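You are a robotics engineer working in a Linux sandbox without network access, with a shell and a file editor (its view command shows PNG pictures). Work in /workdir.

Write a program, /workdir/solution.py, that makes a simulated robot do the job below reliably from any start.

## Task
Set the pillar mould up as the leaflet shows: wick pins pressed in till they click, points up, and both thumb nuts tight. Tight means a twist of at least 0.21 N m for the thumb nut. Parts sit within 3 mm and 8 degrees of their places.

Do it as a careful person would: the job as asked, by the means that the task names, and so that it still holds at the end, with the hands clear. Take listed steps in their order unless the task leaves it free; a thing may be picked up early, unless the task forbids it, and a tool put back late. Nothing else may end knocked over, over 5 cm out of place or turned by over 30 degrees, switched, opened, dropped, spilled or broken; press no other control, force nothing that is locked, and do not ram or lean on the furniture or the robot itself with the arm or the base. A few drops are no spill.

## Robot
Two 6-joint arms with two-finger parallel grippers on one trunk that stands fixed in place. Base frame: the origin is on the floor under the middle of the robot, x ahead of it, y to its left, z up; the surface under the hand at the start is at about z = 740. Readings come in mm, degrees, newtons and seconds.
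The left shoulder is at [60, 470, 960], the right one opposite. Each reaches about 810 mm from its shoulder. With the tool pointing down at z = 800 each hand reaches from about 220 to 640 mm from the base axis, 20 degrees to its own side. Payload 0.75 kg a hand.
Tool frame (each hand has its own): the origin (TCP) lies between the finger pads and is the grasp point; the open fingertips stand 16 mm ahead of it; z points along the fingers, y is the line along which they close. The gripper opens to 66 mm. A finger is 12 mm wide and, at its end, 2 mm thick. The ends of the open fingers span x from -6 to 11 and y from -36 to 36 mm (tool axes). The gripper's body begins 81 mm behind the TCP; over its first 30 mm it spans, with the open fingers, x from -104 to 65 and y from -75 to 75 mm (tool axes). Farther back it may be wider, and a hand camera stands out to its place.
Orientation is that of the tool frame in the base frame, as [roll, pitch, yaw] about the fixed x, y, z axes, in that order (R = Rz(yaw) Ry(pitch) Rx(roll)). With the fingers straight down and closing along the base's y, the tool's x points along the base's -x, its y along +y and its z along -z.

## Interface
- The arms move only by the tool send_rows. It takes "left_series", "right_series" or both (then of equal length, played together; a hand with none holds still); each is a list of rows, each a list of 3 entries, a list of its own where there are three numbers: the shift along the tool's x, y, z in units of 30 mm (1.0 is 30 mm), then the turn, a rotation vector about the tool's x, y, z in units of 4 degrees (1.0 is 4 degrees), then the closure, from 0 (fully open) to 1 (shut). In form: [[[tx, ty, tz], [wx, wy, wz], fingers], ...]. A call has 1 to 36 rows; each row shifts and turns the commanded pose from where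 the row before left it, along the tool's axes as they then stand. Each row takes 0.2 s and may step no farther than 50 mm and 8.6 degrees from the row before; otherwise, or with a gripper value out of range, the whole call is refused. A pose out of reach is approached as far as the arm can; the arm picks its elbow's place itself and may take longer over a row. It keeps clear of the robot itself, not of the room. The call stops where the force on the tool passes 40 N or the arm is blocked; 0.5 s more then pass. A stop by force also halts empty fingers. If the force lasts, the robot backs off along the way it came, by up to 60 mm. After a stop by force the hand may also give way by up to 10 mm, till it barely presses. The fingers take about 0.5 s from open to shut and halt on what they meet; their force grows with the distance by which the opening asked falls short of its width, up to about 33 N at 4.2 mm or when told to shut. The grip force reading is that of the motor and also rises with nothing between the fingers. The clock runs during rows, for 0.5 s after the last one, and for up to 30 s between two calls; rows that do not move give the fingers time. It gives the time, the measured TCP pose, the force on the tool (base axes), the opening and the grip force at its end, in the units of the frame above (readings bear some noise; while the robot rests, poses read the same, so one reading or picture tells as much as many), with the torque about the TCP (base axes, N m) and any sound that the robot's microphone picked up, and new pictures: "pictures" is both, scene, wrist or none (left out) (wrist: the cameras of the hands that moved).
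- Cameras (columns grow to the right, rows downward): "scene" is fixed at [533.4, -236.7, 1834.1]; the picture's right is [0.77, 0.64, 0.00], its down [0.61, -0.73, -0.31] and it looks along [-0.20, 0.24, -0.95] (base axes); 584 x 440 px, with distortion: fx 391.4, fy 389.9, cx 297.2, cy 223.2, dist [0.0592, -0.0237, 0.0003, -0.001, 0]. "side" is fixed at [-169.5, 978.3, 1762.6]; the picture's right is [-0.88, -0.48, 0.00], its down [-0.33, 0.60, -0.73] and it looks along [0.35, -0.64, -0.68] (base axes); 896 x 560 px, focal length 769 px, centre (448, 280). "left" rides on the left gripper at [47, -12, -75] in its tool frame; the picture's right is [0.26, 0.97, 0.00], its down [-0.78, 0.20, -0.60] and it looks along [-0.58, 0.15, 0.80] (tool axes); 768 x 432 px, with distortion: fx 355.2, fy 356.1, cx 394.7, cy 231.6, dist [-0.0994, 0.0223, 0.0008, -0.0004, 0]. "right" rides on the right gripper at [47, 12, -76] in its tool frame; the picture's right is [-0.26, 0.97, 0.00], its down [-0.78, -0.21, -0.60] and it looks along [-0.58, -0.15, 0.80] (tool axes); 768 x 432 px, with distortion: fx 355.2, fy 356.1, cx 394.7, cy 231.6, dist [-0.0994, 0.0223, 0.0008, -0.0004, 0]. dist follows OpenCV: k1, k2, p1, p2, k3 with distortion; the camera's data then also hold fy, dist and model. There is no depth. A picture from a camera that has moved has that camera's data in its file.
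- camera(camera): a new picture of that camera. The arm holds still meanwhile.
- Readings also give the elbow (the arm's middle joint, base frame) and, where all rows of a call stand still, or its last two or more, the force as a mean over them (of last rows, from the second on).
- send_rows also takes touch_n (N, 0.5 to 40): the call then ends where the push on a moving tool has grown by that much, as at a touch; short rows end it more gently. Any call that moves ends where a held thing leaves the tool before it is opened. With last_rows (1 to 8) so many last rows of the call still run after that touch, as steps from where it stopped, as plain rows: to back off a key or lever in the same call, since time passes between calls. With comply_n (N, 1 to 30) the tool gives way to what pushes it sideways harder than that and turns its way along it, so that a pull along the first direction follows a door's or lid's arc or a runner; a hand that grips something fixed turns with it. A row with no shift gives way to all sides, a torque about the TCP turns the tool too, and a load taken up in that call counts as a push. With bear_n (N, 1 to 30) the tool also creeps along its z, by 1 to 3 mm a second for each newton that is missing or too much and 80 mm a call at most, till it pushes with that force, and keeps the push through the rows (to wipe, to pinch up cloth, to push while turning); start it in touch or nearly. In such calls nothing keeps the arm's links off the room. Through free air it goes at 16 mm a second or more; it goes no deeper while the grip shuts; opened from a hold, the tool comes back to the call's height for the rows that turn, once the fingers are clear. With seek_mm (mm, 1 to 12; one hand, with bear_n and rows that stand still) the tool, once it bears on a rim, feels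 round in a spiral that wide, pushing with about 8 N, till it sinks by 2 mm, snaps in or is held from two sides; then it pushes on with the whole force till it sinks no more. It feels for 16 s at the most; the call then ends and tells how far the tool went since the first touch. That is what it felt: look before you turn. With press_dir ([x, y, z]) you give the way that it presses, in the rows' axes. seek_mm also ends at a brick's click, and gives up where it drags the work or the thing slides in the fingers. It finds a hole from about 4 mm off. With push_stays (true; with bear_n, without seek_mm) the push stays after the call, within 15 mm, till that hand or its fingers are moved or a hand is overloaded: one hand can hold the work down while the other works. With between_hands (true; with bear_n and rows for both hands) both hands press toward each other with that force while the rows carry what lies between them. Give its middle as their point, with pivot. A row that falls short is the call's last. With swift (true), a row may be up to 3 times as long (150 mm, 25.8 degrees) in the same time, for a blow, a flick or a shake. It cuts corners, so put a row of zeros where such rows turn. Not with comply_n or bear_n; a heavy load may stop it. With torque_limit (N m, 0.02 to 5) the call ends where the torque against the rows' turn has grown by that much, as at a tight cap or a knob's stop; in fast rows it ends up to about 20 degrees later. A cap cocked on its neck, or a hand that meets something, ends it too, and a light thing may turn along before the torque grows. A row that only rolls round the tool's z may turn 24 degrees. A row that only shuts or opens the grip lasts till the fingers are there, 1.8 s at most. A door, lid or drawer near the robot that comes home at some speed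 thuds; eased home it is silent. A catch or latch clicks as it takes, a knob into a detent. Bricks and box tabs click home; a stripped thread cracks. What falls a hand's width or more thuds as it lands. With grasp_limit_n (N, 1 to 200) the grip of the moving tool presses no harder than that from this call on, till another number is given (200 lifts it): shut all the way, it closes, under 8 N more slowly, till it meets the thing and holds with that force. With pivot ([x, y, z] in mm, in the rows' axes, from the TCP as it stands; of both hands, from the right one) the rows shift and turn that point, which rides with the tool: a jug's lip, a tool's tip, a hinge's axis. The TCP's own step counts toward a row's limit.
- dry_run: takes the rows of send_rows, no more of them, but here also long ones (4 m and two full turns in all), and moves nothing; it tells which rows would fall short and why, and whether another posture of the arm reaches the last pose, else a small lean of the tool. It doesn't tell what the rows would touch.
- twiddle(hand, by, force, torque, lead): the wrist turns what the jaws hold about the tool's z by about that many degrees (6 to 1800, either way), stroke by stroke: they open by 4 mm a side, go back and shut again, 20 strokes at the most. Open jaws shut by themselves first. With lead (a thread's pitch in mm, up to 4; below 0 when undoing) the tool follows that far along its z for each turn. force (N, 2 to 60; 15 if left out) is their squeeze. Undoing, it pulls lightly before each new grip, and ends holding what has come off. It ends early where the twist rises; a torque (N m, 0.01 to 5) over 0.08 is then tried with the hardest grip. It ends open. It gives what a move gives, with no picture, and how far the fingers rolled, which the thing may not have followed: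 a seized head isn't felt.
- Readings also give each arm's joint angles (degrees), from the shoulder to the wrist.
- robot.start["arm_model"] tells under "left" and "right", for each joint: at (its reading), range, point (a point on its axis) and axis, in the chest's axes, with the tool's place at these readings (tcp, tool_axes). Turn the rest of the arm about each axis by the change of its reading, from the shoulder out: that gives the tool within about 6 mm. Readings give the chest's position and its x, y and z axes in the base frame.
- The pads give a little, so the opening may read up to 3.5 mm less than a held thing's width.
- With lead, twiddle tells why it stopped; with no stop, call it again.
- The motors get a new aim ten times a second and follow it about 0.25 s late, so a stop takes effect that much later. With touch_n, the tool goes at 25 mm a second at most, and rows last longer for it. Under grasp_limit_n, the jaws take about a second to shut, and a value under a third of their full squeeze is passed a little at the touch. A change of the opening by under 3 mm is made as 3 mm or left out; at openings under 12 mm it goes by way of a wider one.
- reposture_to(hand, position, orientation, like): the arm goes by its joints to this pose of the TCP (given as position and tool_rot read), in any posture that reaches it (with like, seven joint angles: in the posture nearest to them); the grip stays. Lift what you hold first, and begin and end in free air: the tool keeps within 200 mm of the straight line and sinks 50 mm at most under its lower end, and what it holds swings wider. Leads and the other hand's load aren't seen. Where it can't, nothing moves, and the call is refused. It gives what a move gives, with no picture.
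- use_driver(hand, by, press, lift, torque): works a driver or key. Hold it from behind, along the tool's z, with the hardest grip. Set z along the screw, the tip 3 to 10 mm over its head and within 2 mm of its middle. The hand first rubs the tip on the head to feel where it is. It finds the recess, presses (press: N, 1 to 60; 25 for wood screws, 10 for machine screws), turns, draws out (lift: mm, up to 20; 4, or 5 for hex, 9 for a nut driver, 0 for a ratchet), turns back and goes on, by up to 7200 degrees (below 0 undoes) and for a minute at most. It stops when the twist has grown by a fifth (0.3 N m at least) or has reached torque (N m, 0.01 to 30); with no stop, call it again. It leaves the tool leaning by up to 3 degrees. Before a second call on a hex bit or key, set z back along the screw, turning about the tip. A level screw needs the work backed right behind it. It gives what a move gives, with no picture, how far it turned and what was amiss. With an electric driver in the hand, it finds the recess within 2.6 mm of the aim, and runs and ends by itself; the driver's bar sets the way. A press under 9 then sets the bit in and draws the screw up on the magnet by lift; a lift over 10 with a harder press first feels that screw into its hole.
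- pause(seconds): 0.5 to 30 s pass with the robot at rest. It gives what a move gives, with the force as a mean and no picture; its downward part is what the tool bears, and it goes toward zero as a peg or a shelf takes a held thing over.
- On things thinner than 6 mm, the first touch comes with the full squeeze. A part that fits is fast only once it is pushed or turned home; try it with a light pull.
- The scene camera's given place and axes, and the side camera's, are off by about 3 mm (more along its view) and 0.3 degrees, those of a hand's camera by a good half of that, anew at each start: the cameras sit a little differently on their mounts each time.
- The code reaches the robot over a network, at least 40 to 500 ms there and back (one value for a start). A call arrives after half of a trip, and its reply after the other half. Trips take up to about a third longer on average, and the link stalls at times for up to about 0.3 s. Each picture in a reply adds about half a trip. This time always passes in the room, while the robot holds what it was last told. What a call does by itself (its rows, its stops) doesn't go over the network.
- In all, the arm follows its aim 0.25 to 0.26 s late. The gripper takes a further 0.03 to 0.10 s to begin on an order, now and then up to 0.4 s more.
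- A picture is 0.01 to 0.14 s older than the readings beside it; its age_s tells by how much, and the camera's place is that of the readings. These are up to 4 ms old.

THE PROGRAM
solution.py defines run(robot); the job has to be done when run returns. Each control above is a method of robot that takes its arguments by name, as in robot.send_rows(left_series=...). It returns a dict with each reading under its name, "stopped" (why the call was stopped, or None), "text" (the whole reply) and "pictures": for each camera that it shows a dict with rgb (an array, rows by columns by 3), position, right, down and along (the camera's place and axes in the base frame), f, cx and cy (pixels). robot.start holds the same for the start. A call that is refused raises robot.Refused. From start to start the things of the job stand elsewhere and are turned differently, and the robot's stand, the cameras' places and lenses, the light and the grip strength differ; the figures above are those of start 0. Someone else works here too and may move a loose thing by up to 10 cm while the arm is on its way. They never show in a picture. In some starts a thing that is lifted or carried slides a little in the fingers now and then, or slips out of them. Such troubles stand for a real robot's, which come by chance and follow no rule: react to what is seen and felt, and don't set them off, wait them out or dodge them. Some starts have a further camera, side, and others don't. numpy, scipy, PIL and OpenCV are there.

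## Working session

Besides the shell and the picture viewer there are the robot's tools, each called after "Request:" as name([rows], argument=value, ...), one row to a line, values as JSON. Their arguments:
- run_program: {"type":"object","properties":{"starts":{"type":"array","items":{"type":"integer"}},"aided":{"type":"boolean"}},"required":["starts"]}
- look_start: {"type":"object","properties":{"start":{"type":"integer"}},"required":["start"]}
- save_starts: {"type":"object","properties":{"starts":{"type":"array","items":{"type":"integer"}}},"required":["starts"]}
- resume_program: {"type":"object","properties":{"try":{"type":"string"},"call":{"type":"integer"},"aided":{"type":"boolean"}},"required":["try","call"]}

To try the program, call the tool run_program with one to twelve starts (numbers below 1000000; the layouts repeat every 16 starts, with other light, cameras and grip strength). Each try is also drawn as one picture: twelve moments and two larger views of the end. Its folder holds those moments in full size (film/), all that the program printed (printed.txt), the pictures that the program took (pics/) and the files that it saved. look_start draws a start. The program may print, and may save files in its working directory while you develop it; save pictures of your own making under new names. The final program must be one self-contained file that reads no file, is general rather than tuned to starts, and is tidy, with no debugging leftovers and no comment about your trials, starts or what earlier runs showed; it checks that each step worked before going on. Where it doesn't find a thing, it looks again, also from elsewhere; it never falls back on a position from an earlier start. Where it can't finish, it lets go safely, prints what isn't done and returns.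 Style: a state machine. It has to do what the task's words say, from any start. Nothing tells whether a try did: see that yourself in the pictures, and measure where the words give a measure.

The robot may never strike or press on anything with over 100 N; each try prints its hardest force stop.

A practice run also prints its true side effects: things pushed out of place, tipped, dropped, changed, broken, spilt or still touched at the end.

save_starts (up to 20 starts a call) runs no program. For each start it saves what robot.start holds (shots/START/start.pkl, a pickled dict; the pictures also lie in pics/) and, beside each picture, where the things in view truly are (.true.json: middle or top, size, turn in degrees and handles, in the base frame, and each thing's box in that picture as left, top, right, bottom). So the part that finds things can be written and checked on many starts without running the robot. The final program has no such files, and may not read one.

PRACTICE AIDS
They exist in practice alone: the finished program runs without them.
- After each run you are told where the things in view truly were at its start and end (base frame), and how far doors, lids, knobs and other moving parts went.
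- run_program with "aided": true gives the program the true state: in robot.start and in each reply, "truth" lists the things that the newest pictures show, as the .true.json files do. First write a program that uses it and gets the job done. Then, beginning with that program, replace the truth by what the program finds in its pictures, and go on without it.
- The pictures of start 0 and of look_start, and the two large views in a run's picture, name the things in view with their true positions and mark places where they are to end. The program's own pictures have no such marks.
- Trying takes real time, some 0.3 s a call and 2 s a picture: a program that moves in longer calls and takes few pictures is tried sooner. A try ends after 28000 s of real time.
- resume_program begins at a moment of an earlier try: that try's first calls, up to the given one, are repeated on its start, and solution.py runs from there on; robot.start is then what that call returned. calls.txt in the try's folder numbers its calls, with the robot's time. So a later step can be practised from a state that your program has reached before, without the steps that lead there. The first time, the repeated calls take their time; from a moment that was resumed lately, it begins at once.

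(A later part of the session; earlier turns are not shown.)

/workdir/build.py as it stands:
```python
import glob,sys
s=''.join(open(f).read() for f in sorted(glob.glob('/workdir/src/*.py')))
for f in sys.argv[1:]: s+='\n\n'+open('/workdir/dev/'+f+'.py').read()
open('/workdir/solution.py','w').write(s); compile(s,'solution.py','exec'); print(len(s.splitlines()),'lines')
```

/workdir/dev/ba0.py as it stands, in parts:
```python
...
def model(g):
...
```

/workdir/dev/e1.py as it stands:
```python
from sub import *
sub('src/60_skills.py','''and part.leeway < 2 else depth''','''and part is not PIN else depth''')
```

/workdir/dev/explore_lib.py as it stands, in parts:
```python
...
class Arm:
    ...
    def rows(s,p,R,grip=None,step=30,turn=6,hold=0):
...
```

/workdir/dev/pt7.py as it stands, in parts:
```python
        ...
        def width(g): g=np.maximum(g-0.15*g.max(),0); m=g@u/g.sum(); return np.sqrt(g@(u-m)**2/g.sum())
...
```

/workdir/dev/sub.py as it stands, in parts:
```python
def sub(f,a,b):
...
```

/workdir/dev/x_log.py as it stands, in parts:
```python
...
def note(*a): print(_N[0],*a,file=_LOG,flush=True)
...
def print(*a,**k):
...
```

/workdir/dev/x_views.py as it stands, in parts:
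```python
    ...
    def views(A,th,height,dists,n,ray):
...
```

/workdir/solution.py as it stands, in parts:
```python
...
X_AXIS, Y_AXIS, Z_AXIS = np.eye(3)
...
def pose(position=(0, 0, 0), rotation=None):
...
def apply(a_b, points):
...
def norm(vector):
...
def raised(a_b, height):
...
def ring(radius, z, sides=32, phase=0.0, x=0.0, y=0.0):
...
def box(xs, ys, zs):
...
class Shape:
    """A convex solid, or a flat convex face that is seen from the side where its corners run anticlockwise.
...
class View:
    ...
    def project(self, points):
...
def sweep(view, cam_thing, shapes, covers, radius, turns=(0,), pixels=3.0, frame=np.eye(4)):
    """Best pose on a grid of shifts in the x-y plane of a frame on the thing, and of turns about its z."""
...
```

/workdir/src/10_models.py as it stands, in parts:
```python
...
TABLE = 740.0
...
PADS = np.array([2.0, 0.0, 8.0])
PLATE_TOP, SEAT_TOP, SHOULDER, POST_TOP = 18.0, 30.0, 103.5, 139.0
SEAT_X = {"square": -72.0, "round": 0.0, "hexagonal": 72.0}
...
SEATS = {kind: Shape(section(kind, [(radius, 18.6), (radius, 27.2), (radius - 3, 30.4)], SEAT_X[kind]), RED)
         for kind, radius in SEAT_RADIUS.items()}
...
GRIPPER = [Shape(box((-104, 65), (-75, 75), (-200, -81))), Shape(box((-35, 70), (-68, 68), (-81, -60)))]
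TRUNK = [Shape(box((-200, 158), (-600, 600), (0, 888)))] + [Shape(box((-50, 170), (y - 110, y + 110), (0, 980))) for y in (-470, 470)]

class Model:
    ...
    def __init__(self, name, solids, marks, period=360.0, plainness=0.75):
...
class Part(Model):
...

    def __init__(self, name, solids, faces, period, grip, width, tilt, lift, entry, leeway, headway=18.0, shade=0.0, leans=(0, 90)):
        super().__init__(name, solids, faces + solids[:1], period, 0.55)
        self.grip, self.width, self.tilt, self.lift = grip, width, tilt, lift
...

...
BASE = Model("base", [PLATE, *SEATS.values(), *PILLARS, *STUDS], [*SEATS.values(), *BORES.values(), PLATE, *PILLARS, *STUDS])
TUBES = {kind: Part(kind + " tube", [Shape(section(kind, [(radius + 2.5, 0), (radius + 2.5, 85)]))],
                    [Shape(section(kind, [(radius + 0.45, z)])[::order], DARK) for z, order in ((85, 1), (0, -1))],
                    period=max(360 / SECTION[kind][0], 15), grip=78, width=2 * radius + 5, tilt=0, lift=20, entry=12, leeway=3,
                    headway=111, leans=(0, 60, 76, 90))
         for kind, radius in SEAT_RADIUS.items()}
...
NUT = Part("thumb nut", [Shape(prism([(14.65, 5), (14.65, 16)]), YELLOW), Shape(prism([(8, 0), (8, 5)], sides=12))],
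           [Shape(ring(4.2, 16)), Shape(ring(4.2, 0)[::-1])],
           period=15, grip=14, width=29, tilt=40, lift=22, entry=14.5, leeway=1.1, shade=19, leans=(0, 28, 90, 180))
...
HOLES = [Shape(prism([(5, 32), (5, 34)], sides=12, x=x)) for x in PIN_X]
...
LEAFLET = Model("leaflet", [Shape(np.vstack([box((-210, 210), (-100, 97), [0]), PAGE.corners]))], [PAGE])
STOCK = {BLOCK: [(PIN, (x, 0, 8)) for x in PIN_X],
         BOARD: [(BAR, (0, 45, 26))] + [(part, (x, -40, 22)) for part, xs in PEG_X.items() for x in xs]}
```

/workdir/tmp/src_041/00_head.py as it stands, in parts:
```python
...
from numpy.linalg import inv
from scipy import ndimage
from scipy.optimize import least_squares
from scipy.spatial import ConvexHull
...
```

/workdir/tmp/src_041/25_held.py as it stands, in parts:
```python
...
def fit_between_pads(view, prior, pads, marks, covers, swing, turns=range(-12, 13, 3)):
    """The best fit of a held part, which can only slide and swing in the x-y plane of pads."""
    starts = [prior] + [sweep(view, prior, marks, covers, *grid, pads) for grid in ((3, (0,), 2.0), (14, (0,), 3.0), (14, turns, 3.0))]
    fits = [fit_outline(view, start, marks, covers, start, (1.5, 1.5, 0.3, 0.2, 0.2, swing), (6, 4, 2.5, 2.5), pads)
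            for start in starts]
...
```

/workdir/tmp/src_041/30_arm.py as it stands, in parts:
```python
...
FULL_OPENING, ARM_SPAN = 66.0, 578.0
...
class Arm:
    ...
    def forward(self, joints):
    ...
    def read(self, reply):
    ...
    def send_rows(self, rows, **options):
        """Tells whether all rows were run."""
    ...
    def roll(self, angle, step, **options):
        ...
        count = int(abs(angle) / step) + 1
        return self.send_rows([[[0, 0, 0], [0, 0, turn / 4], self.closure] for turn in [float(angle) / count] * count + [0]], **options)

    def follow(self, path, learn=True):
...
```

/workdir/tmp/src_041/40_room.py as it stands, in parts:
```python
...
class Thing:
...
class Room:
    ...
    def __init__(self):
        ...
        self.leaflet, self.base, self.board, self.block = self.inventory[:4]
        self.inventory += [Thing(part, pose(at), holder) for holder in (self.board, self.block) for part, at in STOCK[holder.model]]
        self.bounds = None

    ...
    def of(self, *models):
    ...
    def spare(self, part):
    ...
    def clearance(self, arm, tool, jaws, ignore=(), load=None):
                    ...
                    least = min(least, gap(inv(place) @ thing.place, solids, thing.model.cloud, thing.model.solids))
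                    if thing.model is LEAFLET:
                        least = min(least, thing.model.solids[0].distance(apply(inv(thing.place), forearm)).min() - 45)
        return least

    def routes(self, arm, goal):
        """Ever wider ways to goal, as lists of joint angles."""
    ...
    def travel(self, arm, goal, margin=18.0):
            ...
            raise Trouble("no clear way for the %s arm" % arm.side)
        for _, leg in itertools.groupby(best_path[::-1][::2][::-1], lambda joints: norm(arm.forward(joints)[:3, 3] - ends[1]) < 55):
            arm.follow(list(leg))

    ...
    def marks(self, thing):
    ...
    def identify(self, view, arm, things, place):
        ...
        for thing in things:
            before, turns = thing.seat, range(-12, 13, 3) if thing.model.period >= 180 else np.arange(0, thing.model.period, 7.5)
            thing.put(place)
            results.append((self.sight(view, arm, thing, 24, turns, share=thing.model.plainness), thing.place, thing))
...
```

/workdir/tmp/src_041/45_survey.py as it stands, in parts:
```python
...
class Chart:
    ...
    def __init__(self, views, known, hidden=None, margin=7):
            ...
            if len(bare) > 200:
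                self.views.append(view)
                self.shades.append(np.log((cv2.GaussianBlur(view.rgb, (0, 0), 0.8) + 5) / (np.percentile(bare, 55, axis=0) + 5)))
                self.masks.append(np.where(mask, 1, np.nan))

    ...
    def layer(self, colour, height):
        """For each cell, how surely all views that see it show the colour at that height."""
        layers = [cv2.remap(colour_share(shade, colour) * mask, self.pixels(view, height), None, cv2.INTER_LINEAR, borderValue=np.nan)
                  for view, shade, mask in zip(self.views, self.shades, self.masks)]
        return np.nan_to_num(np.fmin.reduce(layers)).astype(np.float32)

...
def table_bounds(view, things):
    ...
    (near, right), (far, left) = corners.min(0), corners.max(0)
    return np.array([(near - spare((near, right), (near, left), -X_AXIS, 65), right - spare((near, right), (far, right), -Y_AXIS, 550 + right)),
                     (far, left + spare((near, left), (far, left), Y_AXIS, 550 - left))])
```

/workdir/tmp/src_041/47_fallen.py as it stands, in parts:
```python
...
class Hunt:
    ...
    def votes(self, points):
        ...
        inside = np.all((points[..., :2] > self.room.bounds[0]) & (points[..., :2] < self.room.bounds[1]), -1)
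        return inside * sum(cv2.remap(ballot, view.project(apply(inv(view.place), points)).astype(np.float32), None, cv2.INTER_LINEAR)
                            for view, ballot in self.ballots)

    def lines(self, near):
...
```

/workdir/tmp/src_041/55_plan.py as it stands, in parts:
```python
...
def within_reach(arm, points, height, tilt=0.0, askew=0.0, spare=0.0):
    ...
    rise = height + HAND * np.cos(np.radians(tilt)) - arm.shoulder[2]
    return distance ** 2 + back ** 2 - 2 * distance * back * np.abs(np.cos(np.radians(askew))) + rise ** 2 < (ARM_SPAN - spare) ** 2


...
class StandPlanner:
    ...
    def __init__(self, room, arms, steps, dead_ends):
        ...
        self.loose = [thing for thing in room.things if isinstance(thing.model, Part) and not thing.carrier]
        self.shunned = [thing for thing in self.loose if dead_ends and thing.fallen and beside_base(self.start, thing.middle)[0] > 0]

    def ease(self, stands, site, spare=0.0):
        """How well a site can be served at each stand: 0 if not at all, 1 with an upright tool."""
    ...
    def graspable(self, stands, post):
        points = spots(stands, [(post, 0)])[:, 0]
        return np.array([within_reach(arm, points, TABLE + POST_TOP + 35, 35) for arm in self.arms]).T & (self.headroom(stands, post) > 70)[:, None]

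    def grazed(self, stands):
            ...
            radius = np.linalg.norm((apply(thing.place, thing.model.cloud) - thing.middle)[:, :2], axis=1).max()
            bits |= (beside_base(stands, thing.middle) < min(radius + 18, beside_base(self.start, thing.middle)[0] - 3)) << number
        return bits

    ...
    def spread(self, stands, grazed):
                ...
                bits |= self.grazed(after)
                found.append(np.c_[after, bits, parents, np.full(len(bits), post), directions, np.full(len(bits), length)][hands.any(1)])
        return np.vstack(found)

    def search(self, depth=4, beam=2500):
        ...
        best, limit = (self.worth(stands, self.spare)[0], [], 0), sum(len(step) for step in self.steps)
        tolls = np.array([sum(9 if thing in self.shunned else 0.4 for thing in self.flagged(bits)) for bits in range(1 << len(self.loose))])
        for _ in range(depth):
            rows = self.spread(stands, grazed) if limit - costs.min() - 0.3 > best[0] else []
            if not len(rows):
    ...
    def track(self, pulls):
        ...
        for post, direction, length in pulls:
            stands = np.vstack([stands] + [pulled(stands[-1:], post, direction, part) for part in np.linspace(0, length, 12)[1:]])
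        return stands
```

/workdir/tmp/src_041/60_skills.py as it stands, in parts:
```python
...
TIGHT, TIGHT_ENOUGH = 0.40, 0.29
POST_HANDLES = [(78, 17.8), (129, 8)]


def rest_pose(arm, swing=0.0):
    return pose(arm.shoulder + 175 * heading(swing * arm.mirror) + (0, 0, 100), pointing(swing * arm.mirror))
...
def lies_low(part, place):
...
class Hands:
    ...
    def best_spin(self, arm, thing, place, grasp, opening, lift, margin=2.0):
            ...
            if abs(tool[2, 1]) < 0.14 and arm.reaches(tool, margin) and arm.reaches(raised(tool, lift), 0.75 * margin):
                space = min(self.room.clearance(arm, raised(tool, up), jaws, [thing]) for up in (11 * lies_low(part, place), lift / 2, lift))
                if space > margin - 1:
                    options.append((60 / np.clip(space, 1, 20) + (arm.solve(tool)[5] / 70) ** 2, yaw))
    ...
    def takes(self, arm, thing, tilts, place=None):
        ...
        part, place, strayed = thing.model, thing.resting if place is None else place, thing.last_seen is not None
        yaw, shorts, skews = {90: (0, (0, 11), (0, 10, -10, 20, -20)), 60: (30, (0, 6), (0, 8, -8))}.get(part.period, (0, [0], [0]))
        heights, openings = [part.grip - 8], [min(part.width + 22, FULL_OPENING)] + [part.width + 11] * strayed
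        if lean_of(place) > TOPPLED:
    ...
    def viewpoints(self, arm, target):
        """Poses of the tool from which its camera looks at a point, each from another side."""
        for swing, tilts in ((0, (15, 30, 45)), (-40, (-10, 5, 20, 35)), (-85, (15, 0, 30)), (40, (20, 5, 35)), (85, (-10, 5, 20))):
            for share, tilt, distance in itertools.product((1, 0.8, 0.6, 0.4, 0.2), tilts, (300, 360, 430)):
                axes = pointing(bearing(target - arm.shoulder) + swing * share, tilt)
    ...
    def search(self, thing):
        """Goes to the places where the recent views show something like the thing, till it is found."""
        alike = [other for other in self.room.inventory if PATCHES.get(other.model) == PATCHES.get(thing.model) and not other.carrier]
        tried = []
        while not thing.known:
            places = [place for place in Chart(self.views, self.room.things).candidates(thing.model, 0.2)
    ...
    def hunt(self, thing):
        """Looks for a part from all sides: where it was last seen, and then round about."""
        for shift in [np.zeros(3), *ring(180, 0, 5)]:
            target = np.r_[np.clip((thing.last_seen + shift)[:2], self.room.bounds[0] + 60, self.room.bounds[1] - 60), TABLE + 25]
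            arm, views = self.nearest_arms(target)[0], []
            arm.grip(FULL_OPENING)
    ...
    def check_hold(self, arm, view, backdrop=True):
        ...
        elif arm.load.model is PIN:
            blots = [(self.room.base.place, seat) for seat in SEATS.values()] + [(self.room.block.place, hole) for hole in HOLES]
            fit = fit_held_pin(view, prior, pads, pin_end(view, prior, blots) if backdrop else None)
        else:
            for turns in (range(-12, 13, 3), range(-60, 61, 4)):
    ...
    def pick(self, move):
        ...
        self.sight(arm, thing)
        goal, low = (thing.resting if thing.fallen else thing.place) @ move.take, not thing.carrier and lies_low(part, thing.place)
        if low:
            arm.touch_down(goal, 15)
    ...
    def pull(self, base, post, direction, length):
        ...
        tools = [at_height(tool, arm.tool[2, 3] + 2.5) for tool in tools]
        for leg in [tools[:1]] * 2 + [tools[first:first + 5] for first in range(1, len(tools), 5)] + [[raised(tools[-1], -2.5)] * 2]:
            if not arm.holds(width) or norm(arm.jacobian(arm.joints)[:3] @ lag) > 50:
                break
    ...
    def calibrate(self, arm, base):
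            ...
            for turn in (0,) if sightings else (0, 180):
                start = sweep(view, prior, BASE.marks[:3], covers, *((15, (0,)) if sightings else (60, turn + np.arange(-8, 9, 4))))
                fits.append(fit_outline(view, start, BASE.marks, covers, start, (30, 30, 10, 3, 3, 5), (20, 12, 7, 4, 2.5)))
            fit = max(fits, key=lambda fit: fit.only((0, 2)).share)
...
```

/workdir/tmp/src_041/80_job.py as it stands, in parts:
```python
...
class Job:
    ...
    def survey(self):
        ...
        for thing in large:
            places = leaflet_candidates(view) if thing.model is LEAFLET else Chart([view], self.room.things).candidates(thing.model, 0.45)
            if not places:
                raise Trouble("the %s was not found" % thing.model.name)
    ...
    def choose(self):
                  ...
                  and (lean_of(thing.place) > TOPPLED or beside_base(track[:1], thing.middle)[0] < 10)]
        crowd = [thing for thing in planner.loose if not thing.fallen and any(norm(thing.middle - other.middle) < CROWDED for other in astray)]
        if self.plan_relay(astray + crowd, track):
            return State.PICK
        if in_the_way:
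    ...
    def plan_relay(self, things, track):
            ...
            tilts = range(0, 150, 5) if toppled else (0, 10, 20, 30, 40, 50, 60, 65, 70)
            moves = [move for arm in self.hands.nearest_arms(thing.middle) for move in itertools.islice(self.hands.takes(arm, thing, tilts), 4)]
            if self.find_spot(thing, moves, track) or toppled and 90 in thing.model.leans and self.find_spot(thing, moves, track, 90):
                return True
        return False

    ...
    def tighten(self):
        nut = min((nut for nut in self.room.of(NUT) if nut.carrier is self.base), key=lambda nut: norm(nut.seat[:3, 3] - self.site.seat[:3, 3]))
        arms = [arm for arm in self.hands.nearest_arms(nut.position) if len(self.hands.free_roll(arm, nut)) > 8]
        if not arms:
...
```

```bash
cd /workdir/dev && cat > e42.py <<'EOF'
from sub import *
sub('src/10_models.py','TRUNK = [Shape(box((-200, 158), (-600, 600), (0, 888)))] + [Shape(box((-50, 170), (y - 110, y + 110), (0, 980))) for y in (-470, 470)]',
'''TRUNK = [Shape(box((-200, 158), (-600, 600), (0, 888))),
         *(Shape(box((-50, 170), (y - 110, y + 110), (0, 980))) for y in (-470, 470))]''')
sub('src/10_models.py','''    def __init__(self, name, solids, faces, period, grip, width, tilt, lift, entry, leeway, headway=18.0, shade=0.0, leans=(0, 90)):''',
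'''    def __init__(self, name, solids, faces, period, grip, width, tilt, lift, entry, leeway,
                 headway=18.0, shade=0.0, leans=(0, 90)):''')
sub('src/25_held.py','''    starts = [prior] + [sweep(view, prior, marks, covers, *grid, pads) for grid in ((3, (0,), 2.0), (14, (0,), 3.0), (14, turns, 3.0))]
''','''    grids = (3, (0,), 2.0), (14, (0,), 3.0), (14, turns, 3.0)
    starts = [prior] + [sweep(view, prior, marks, covers, *grid, pads) for grid in grids]
''')
sub('src/30_arm.py','''        return self.send_rows([[[0, 0, 0], [0, 0, turn / 4], self.closure] for turn in [float(angle) / count] * count + [0]], **options)
''','''        turns = [float(angle) / count] * count + [0]
        return self.send_rows([[[0, 0, 0], [0, 0, turn / 4], self.closure] for turn in turns], **options)
''')
sub('src/40_room.py','''        self.inventory += [Thing(part, pose(at), holder) for holder in (self.board, self.block) for part, at in STOCK[holder.model]]
''','''        for holder in (self.board, self.block):
            self.inventory += [Thing(part, pose(at), holder) for part, at in STOCK[holder.model]]
''')
sub('src/40_room.py','''        for _, leg in itertools.groupby(best_path[::-1][::2][::-1], lambda joints: norm(arm.forward(joints)[:3, 3] - ends[1]) < 55):
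''','''        stops = best_path[::-2][::-1]
        for _, leg in itertools.groupby(stops, lambda joints: norm(arm.forward(joints)[:3, 3] - ends[1]) < 55):
''')
sub('src/40_room.py','''            before, turns = thing.seat, range(-12, 13, 3) if thing.model.period >= 180 else np.arange(0, thing.model.period, 7.5)
''','''            before, period = thing.seat, thing.model.period
            turns = range(-12, 13, 3) if period >= 180 else np.arange(0, period, 7.5)
''')
sub('src/45_survey.py','''                self.views.append(view)
                self.shades.append(np.log((cv2.GaussianBlur(view.rgb, (0, 0), 0.8) + 5) / (np.percentile(bare, 55, axis=0) + 5)))
''','''                table_colour = np.percentile(bare, 55, axis=0)
                self.views.append(view)
                self.shades.append(np.log((cv2.GaussianBlur(view.rgb, (0, 0), 0.8) + 5) / (table_colour + 5)))
''')
sub('src/45_survey.py','''        layers = [cv2.remap(colour_share(shade, colour) * mask, self.pixels(view, height), None, cv2.INTER_LINEAR, borderValue=np.nan)
                  for view, shade, mask in zip(self.views, self.shades, self.masks)]
''','''        shares = [colour_share(shade, colour) * mask for shade, mask in zip(self.shades, self.masks)]
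        layers = [cv2.remap(share, self.pixels(view, height), None, cv2.INTER_LINEAR, borderValue=np.nan)
                  for view, share in zip(self.views, shares)]
''')
sub('src/45_survey.py','''    return np.array([(near - spare((near, right), (near, left), -X_AXIS, 65), right - spare((near, right), (far, right), -Y_AXIS, 550 + right)),
                     (far, left + spare((near, left), (far, left), Y_AXIS, 550 - left))])
''','''    nearest = near - spare((near, right), (near, left), -X_AXIS, 65)
    rightmost = right - spare((near, right), (far, right), -Y_AXIS, 550 + right)
    leftmost = left + spare((near, left), (far, left), Y_AXIS, 550 - left)
    return np.array([(nearest, rightmost), (far, leftmost)])
''')
sub('src/47_fallen.py','''        return inside * sum(cv2.remap(ballot, view.project(apply(inv(view.place), points)).astype(np.float32), None, cv2.INTER_LINEAR)
                            for view, ballot in self.ballots)
''','''        total = 0
        for view, ballot in self.ballots:
            pixels = view.project(apply(inv(view.place), points)).astype(np.float32)
            total += cv2.remap(ballot, pixels, None, cv2.INTER_LINEAR)
        return inside * total
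''')
sub('src/55_plan.py','''    return distance ** 2 + back ** 2 - 2 * distance * back * np.abs(np.cos(np.radians(askew))) + rise ** 2 < (ARM_SPAN - spare) ** 2
''','''    in_line = np.abs(np.cos(np.radians(askew)))
    return distance ** 2 + back ** 2 - 2 * distance * back * in_line + rise ** 2 < (ARM_SPAN - spare) ** 2
''')
sub('src/55_plan.py','''        self.shunned = [thing for thing in self.loose if dead_ends and thing.fallen and beside_base(self.start, thing.middle)[0] > 0]
''','''        self.shunned = [thing for thing in self.loose
                        if dead_ends and thing.fallen and beside_base(self.start, thing.middle)[0] > 0]
''')
sub('src/55_plan.py','''        return np.array([within_reach(arm, points, TABLE + POST_TOP + 35, 35) for arm in self.arms]).T & (self.headroom(stands, post) > 70)[:, None]
''','''        reached = np.array([within_reach(arm, points, TABLE + POST_TOP + 35, 35) for arm in self.arms])
        return (reached & (self.headroom(stands, post) > 70)).T
''')
sub('src/55_plan.py','''            bits |= (beside_base(stands, thing.middle) < min(radius + 18, beside_base(self.start, thing.middle)[0] - 3)) << number
''','''            berth = min(radius + 18, beside_base(self.start, thing.middle)[0] - 3)
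            bits |= (beside_base(stands, thing.middle) < berth) << number
''')
sub('src/55_plan.py','''                found.append(np.c_[after, bits, parents, np.full(len(bits), post), directions, np.full(len(bits), length)][hands.any(1)])
''','''                rows = np.c_[after, bits, parents, np.full(len(bits), post), directions, np.full(len(bits), length)]
                found.append(rows[hands.any(1)])
''')
sub('src/55_plan.py','''        tolls = np.array([sum(9 if thing in self.shunned else 0.4 for thing in self.flagged(bits)) for bits in range(1 << len(self.loose))])
''','''        tolls = np.array([sum(9 if thing in self.shunned else 0.4 for thing in self.flagged(bits))
                          for bits in range(1 << len(self.loose))])
''')
sub('src/55_plan.py','''            stands = np.vstack([stands] + [pulled(stands[-1:], post, direction, part) for part in np.linspace(0, length, 12)[1:]])
''','''            lengths = np.linspace(0, length, 12)[1:]
            stands = np.vstack([stands] + [pulled(stands[-1:], post, direction, part) for part in lengths])
''')
sub('src/60_skills.py','''                space = min(self.room.clearance(arm, raised(tool, up), jaws, [thing]) for up in (11 * lies_low(part, place), lift / 2, lift))
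''','''                rises = 11 * lies_low(part, place), lift / 2, lift
                space = min(self.room.clearance(arm, raised(tool, rise), jaws, [thing]) for rise in rises)
''')
sub('src/60_skills.py','''        yaw, shorts, skews = {90: (0, (0, 11), (0, 10, -10, 20, -20)), 60: (30, (0, 6), (0, 8, -8))}.get(part.period, (0, [0], [0]))
''','''        yaw, shorts, skews = FLAT_SIDED.get(part, (0, [0], [0]))
''')
sub('src/60_skills.py','''POST_HANDLES = [(78, 17.8), (129, 8)]
''','''POST_HANDLES = [(78, 17.8), (129, 8)]
FLAT_SIDED = {TUBES["square"]: (0, (0, 11), (0, 10, -10, 20, -20)), TUBES["hexagonal"]: (30, (0, 6), (0, 8, -8))}
VIEW_TILTS = {0: (15, 30, 45), -40: (-10, 5, 20, 35), -85: (15, 0, 30), 40: (20, 5, 35), 85: (-10, 5, 20)}
''')
sub('src/60_skills.py','''        for swing, tilts in ((0, (15, 30, 45)), (-40, (-10, 5, 20, 35)), (-85, (15, 0, 30)), (40, (20, 5, 35)), (85, (-10, 5, 20))):
''','''        for swing, tilts in VIEW_TILTS.items():
''')
sub('src/60_skills.py','''        alike = [other for other in self.room.inventory if PATCHES.get(other.model) == PATCHES.get(thing.model) and not other.carrier]
        tried = []
''','''        looks, tried = PATCHES.get(thing.model), []
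        alike = [other for other in self.room.inventory if PATCHES.get(other.model) == looks and not other.carrier]
''')
sub('src/60_skills.py','''        for shift in [np.zeros(3), *ring(180, 0, 5)]:
            target = np.r_[np.clip((thing.last_seen + shift)[:2], self.room.bounds[0] + 60, self.room.bounds[1] - 60), TABLE + 25]
''','''        low, high = self.room.bounds
        for shift in [np.zeros(3), *ring(180, 0, 5)]:
            target = np.r_[np.clip((thing.last_seen + shift)[:2], low + 60, high - 60), TABLE + 25]
''')
sub('src/60_skills.py','''            blots = [(self.room.base.place, seat) for seat in SEATS.values()] + [(self.room.block.place, hole) for hole in HOLES]
''','''            blots = [(self.room.base.place, seat) for seat in SEATS.values()]
            blots += [(self.room.block.place, hole) for hole in HOLES]
''')
sub('src/60_skills.py','''        goal, low = (thing.resting if thing.fallen else thing.place) @ move.take, not thing.carrier and lies_low(part, thing.place)
''','''        goal = (thing.resting if thing.fallen else thing.place) @ move.take
        low = not thing.carrier and lies_low(part, thing.place)
''')
sub('src/60_skills.py','''        for leg in [tools[:1]] * 2 + [tools[first:first + 5] for first in range(1, len(tools), 5)] + [[raised(tools[-1], -2.5)] * 2]:
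''','''        legs = [tools[first:first + 5] for first in range(1, len(tools), 5)]
        for leg in [tools[:1], tools[:1], *legs, [raised(tools[-1], -2.5)] * 2]:
''')
sub('src/60_skills.py','''                start = sweep(view, prior, BASE.marks[:3], covers, *((15, (0,)) if sightings else (60, turn + np.arange(-8, 9, 4))))
''','''                radius, turns = (15, (0,)) if sightings else (60, turn + np.arange(-8, 9, 4))
                start = sweep(view, prior, BASE.marks[:3], covers, radius, turns)
''')
sub('src/80_job.py','''            places = leaflet_candidates(view) if thing.model is LEAFLET else Chart([view], self.room.things).candidates(thing.model, 0.45)
''','''            if thing.model is LEAFLET:
                places = leaflet_candidates(view)
            else:
                places = Chart([view], self.room.things).candidates(thing.model, 0.45)
''')
sub('src/80_job.py','''        crowd = [thing for thing in planner.loose if not thing.fallen and any(norm(thing.middle - other.middle) < CROWDED for other in astray)]
''','''        crowd = [thing for thing in planner.loose
                 if not thing.fallen and any(norm(thing.middle - other.middle) < CROWDED for other in astray)]
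''')
sub('src/80_job.py','''            moves = [move for arm in self.hands.nearest_arms(thing.middle) for move in itertools.islice(self.hands.takes(arm, thing, tilts), 4)]
            if self.find_spot(thing, moves, track) or toppled and 90 in thing.model.leans and self.find_spot(thing, moves, track, 90):
                return True
''','''            leans = (0, 90) if toppled and 90 in thing.model.leans else (0,)
            moves = [move for arm in self.hands.nearest_arms(thing.middle)
                     for move in itertools.islice(self.hands.takes(arm, thing, tilts), 4)]
            if any(self.find_spot(thing, moves, track, lean) for lean in leans):
                return True
''')
sub('src/80_job.py','''        nut = min((nut for nut in self.room.of(NUT) if nut.carrier is self.base), key=lambda nut: norm(nut.seat[:3, 3] - self.site.seat[:3, 3]))
''','''        nuts = [nut for nut in self.room.of(NUT) if nut.carrier is self.base]
        nut = min(nuts, key=lambda nut: norm(nut.seat[:3, 3] - self.site.seat[:3, 3]))
''')
EOF
python3 e42.py && cd .. && python3 build.py && awk '{ if (length($0) > 128) print FNR": "length($0) }' solution.py
cat > dev/unused.py <<'EOF'
import ast,collections,re
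s=open('/workdir/solution.py').read(); t=ast.parse(s)
loads=collections.Counter(); stores=set()
for n in ast.walk(t):
    if isinstance(n,ast.Name): (loads.update([n.id]) if isinstance(n.ctx,ast.Load) else stores.add(n.id))
    if isinstance(n,ast.Attribute): (loads.update([n.attr]) if isinstance(n.ctx,ast.Load) else stores.add(n.attr))
    if isinstance(n,(ast.FunctionDef,ast.ClassDef)): stores.add(n.name)
    if isinstance(n,(ast.Import,ast.ImportFrom)): stores.update((a.asname or a.name) for a in n.names)
print('never loaded',[x for x in stores if not loads[x]])
for f in ast.walk(t):
    if isinstance(f,ast.FunctionDef):
        L={n.id for n in ast.walk(f) if isinstance(n,ast.Name) and isinstance(n.ctx,ast.Load)}
        S={n.id for n in ast.walk(f) if isinstance(n,ast.Name) and isinstance(n.ctx,ast.Store)}|{a.arg for a in f.args.args}
        u=S-L-{'_','self'}
        if u: print(f.name,u)
EOF
python3 dev/unused.py; python3 -c "
import numpy as np
for n in (5,6): a=np.arange(n); print(a[::-1][::2][::-1],a[::-2][::-1])"
```

```text
2126 lines
never loaded ['recover', 'give_up', 'ndimage', 'finish', '_', 'choose', 'survey', '__call__', 'SEAT_TOP']
[0 2 4] [0 2 4]
[1 3 5] [1 3 5]
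```

```bash
cd /workdir/dev && cat > e43.py <<'EOF'
from sub import *
sub('src/00_head.py','from scipy import ndimage\n','')
sub('src/10_models.py','PLATE_TOP, SEAT_TOP, SHOULDER, POST_TOP = 18.0, 30.0, 103.5, 139.0','PLATE_TOP, SHOULDER, POST_TOP = 18.0, 103.5, 139.0')
sub('src/60_skills.py','''POST_HANDLES = [(78, 17.8), (129, 8)]
FLAT''','''# Where a post can be gripped: height and width.
POST_HANDLES = [(78, 17.8), (129, 8)]
# For a tube with flat sides: the yaw of the grip, how far short of the axis it may be, and how far askew.
FLAT''')
sub('src/60_skills.py','''VIEW_TILTS = {''','''# For each side that a thing is looked at from, the tilts of the tool that suit it.
VIEW_TILTS = {''')
EOF
python3 e43.py && cd .. && python3 build.py && python3 dev/unused.py && cat dev/mock.py | head -40 && cat dev/h2.py | head -30; ls runs 2>/dev/null | tail -3; ls | head -30
```

```text
2128 lines
never loaded ['_', 'survey', 'finish', 'recover', 'choose', '__call__', 'give_up']
# offline run of the whole job with ideal skills: tests the planning only
from lib import *
import sol
class R:
    start=pickle.load(open('/workdir/shots/0/start.pkl','rb'))
    class Refused(Exception): pass
def follow(s,path,learn=True):
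    for j in path:
        if np.any((j<JOINT_RANGE[:,0])|(j>JOINT_RANGE[:,1])): raise Trouble('range %s %s'%(sys._getframe(2).f_code.co_name,j.round()))
    s.joints=np.array(path[-1]); s.aim=s.joints.copy()
def grip(s,o): s.load=None; s.opening=o or 20
Arm.follow=follow; Arm.grip=grip; Arm.press=lambda s,*a:None; Arm.look=lambda s:None; Arm.holds=lambda s,w:setattr(s,'opening',w) or True
def roll(s,a,*x,**k): s.joints=s.joints+np.r_[np.zeros(5),s.mirror*a]; s.twist=0.5; return False
Arm.roll=roll; Arm.settle=lambda s,g,*a,**k:follow(s,[s.solve(g)]); Arm.line_up=lambda *a:None; Arm.touch_down=lambda s,g,h:follow(s,[s.solve(g)]) or True
Hands.sight=lambda *a,**k:None; Hands.check_hold=lambda *a,**k:None; Hands.click=lambda *a:True; Room.refine=lambda *a:None; Hands.probe=lambda s,a,d:a.settle(d@inv(a.hold)) or 5
def sight(s,view,arm,th,**k):
    if 'pivot' in k: th.place=th.place@k['pivot']@pose(np.r_[rng.normal(0,3,2),0],rot_z(rng.normal(0,4)))@inv(k['pivot'])
    return True
Room.sight=sight
def survey(s):
    fill(s.room,[(n,x+rng.normal(0,2),y+rng.normal(0,2),z,a+rng.normal(0,1)) for n,x,y,z,a in LAYOUTS[N]]); s.base=s.room.of(BASE)[0]; s.room.bounds[0]=(EDGES[N],-550); s.room.bounds[1,1]=max(550,s.room.bounds[1,1])
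    for a in s.hands.arms: a.offsets=rng.normal(0,1,6)*OFFSET_SPREAD*0.7; a.joints=a.solve(rest_pose(a)); out.append('v%d'%len(list(s.hands.viewpoints(a,s.base.position+(0,0,30)))))
    return State.CHOOSE
Job.survey=survey; Job.recover=lambda s:State.CHOOSE if s.troubles<5 else State.FINISH; MOVER=True
ch=Job.choose
def choose(s):
    s.choices_left=min(s.choices_left,32)
    loose=[t for t in s.room.of(*TUBES.values()) if not t.carrier]
    if MOVER and loose and rng.uniform()<0.12:
        t=loose[rng.integers(len(loose))]; F=FloorMap(s.room,[o for o in s.room.things if not o.carrier and o is not t])
        for _ in range(20):
            p=pose(rng.uniform(40,100)*heading(rng.uniform(0,360)))@t.place@pose(rotation=rot_z(rng.uniform(-30,30)))
            if F(p[:2,3])>40 and min(norm((p[:3,3]-a.shoulder)[:2]) for a in s.hands.arms)<740: t.put(p); out.append('mv'); break
    r=ch(s)
    if r is State.PULL: out.append('P%d/%d/%d'%s.next_pull)
    if r is State.PICK: out.append(s.move.arm.side[0].upper()+s.move.thing.model.name.replace('wick ','').replace('bridge ','').replace('thumb ','')[:3]+'%d'%round(np.degrees(np.arccos(-s.move.take[2,2])))+('' if s.site else '>%d,%d'%tuple(s.spot[:2,3])))
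    if r is State.TIGHTEN: out.append('T')
    return r
Job.choose=choose; sol.print=lambda *a:out.append('\n   !!'+' '.join(a)[:90] if 'is set up' not in a[0] else 'OK')
if __name__=='__main__':
from lib import *
for f in sys.argv[1:]:
    d=load_drop(f); H,R,A,T=restore(d); t0=time.time(); p=Hunt(R,A,d['views'],T).find(d['near'])
    tr=[(t['centre'],t['yaw'],t['tilt']) for t in d['truth'] or [] if d['name'].split()[0] in t['name']]
    print(f[8:],d['name'],'%.0fs'%(time.time()-t0),None if p is None else (apply(p,T.model.centre).round(),round(lean_of(p)),p[:3,2].round(2)),tr,flush=True)
041_start186
041_start187
041_start191
build.py
dev
pics
runs
shots
solution.py
src
start0
tmp
```

```bash
cd /workdir/dev && head -20 lib.py; ls ../runs/040_*/hunt_*.pkl | head -5; (timeout 400 python3 mock.py 12 > ../tmp/m12.txt 2>&1 &); timeout 400 python3 h2.py $(ls ../runs/040_*/hunt_*.pkl | head -2) | cut -c1-250; sleep 60; cat ../tmp/m12.txt
```

```text
import sys,os,pickle,time,glob; _d='/workdir/tmp/p%d'%os.getpid(); os.makedirs(_d,exist_ok=True); os.system('cd /workdir && (cat src/*.py; echo; cat dev/x_layouts.py; echo; cat dev/x_setup.py) > %s/sol.py; rm -f tmp/a.png'%_d); sys.path.insert(0,_d); import sol; os.system('rm -rf '+_d)
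from sol import *
np.set_printoptions(suppress=True,linewidth=200,precision=2)
PARTS={p.name:p for p in [PIN,BAR,WASHER,NUT,*TUBES.values()]}
def load_hold(f):
    d=pickle.load(open(f,'rb')); v=View.__new__(View); v.rgb=cv2.imdecode(d['rgb'],1).astype(np.float32); v.size=np.array([768,432]); v.focal,v.middle,v.dist,v.blurred=d['focal'],d['middle'],d['dist'],{}; v.place=d['tool']@d['mount']; return d,v
def montage(ims,cols):
    H,W=max(i.shape[0] for i in ims),max(i.shape[1] for i in ims); M=np.zeros(((len(ims)+cols-1)//cols*H,cols*W,3),np.uint8)
    for k,i in enumerate(ims): M[k//cols*H:k//cols*H+i.shape[0],k%cols*W:k%cols*W+i.shape[1]]=i
    cv2.imwrite('/workdir/tmp/a.png',M)
def crop(v,c,w,h,s,label='',pts=(),col=(0,255,0)):
    x,y=int(c[0]-w/2),int(c[1]-h/2); im=cv2.warpAffine(v.rgb[:,:,::-1].astype(np.uint8),np.array([[s,0,s*(0.5-x)-0.5],[0,s,s*(0.5-y)-0.5]],float),(int(w*s),int(h*s)),flags=cv2.INTER_CUBIC)
    for p in pts: cv2.circle(im,(int(s*(p[0]+0.5-x)),int(s*(p[1]+0.5-y))),1,col,-1)
    cv2.putText(im,label,(2,12),0,0.4,(0,255,255),1); return im
MODELS={m.name:m for m in [*PARTS.values(),BASE,BOARD,BLOCK,LEAFLET]}
def unpack(d):
    v=View.__new__(View); v.rgb=cv2.imdecode(d['rgb'],1).astype(np.float32); v.size=np.array(v.rgb.shape[1::-1]); v.focal,v.middle,v.dist,v.blurred=d['focal'],d['middle'],d['dist'],{}; v.place=d['place']; v.robot_parts=d['robot_parts']; return v
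def load_drop(f):
    d=pickle.load(open(f,'rb')); d['views']=[unpack(v) for v in d['views']]; d['id']=f.split('/')[-2].replace('_start',':')[1:]+'/'+f[-6:-4]; return d
class _R: start=pickle.load(open('/workdir/shots/0/start.pkl','rb'))
../runs/040_start161/hunt_0268.pkl
../runs/040_start161/hunt_0426.pkl
../runs/040_start161/hunt_0625.pkl
../runs/040_start162/hunt_0220.pkl
../runs/040_start162/hunt_0236.pkl
040_start161/hunt_0268.pkl square tube 19s (array([490., 341., 781.]), 0, array([0., 0., 1.])) [([492.0, 346.0, 782.0], -40.0, 0)]
040_start161/hunt_0426.pkl hexagonal tube 17s (array([ 532., -203.,  783.]), 0, array([0., 0., 1.])) [([537.0, -200.0, 782.0], 119.0, 0)]
12 84s v5 v5 Lrou0>420,400 Lhex0>480,480 mv P122/-75/240 P-122/-105/180 P122/45/45 P122/-30/45 P122/15/15 P-122/0/30 P122/75/15 P-122/-45/45 mv P122/-15/30 P122/45/15 mv P122/15/45 Lpin0 mv Lpin0 Lpin0 Lsqu0 mv Lrou0 mv Lhex0 P-122/15/240 P-122/-60/30 P-122/-15/75 Rbar0 Rwas0 Rwas0 Rnut0 Rnut0 T T OK [ 399. -197.   89.]
```

```bash
cd /workdir && python3 build.py && cp -r src tmp/src_042 && cp solution.py tmp/final_042.py && grep -c "note(" solution.py
```

```text
2128 lines
0
```

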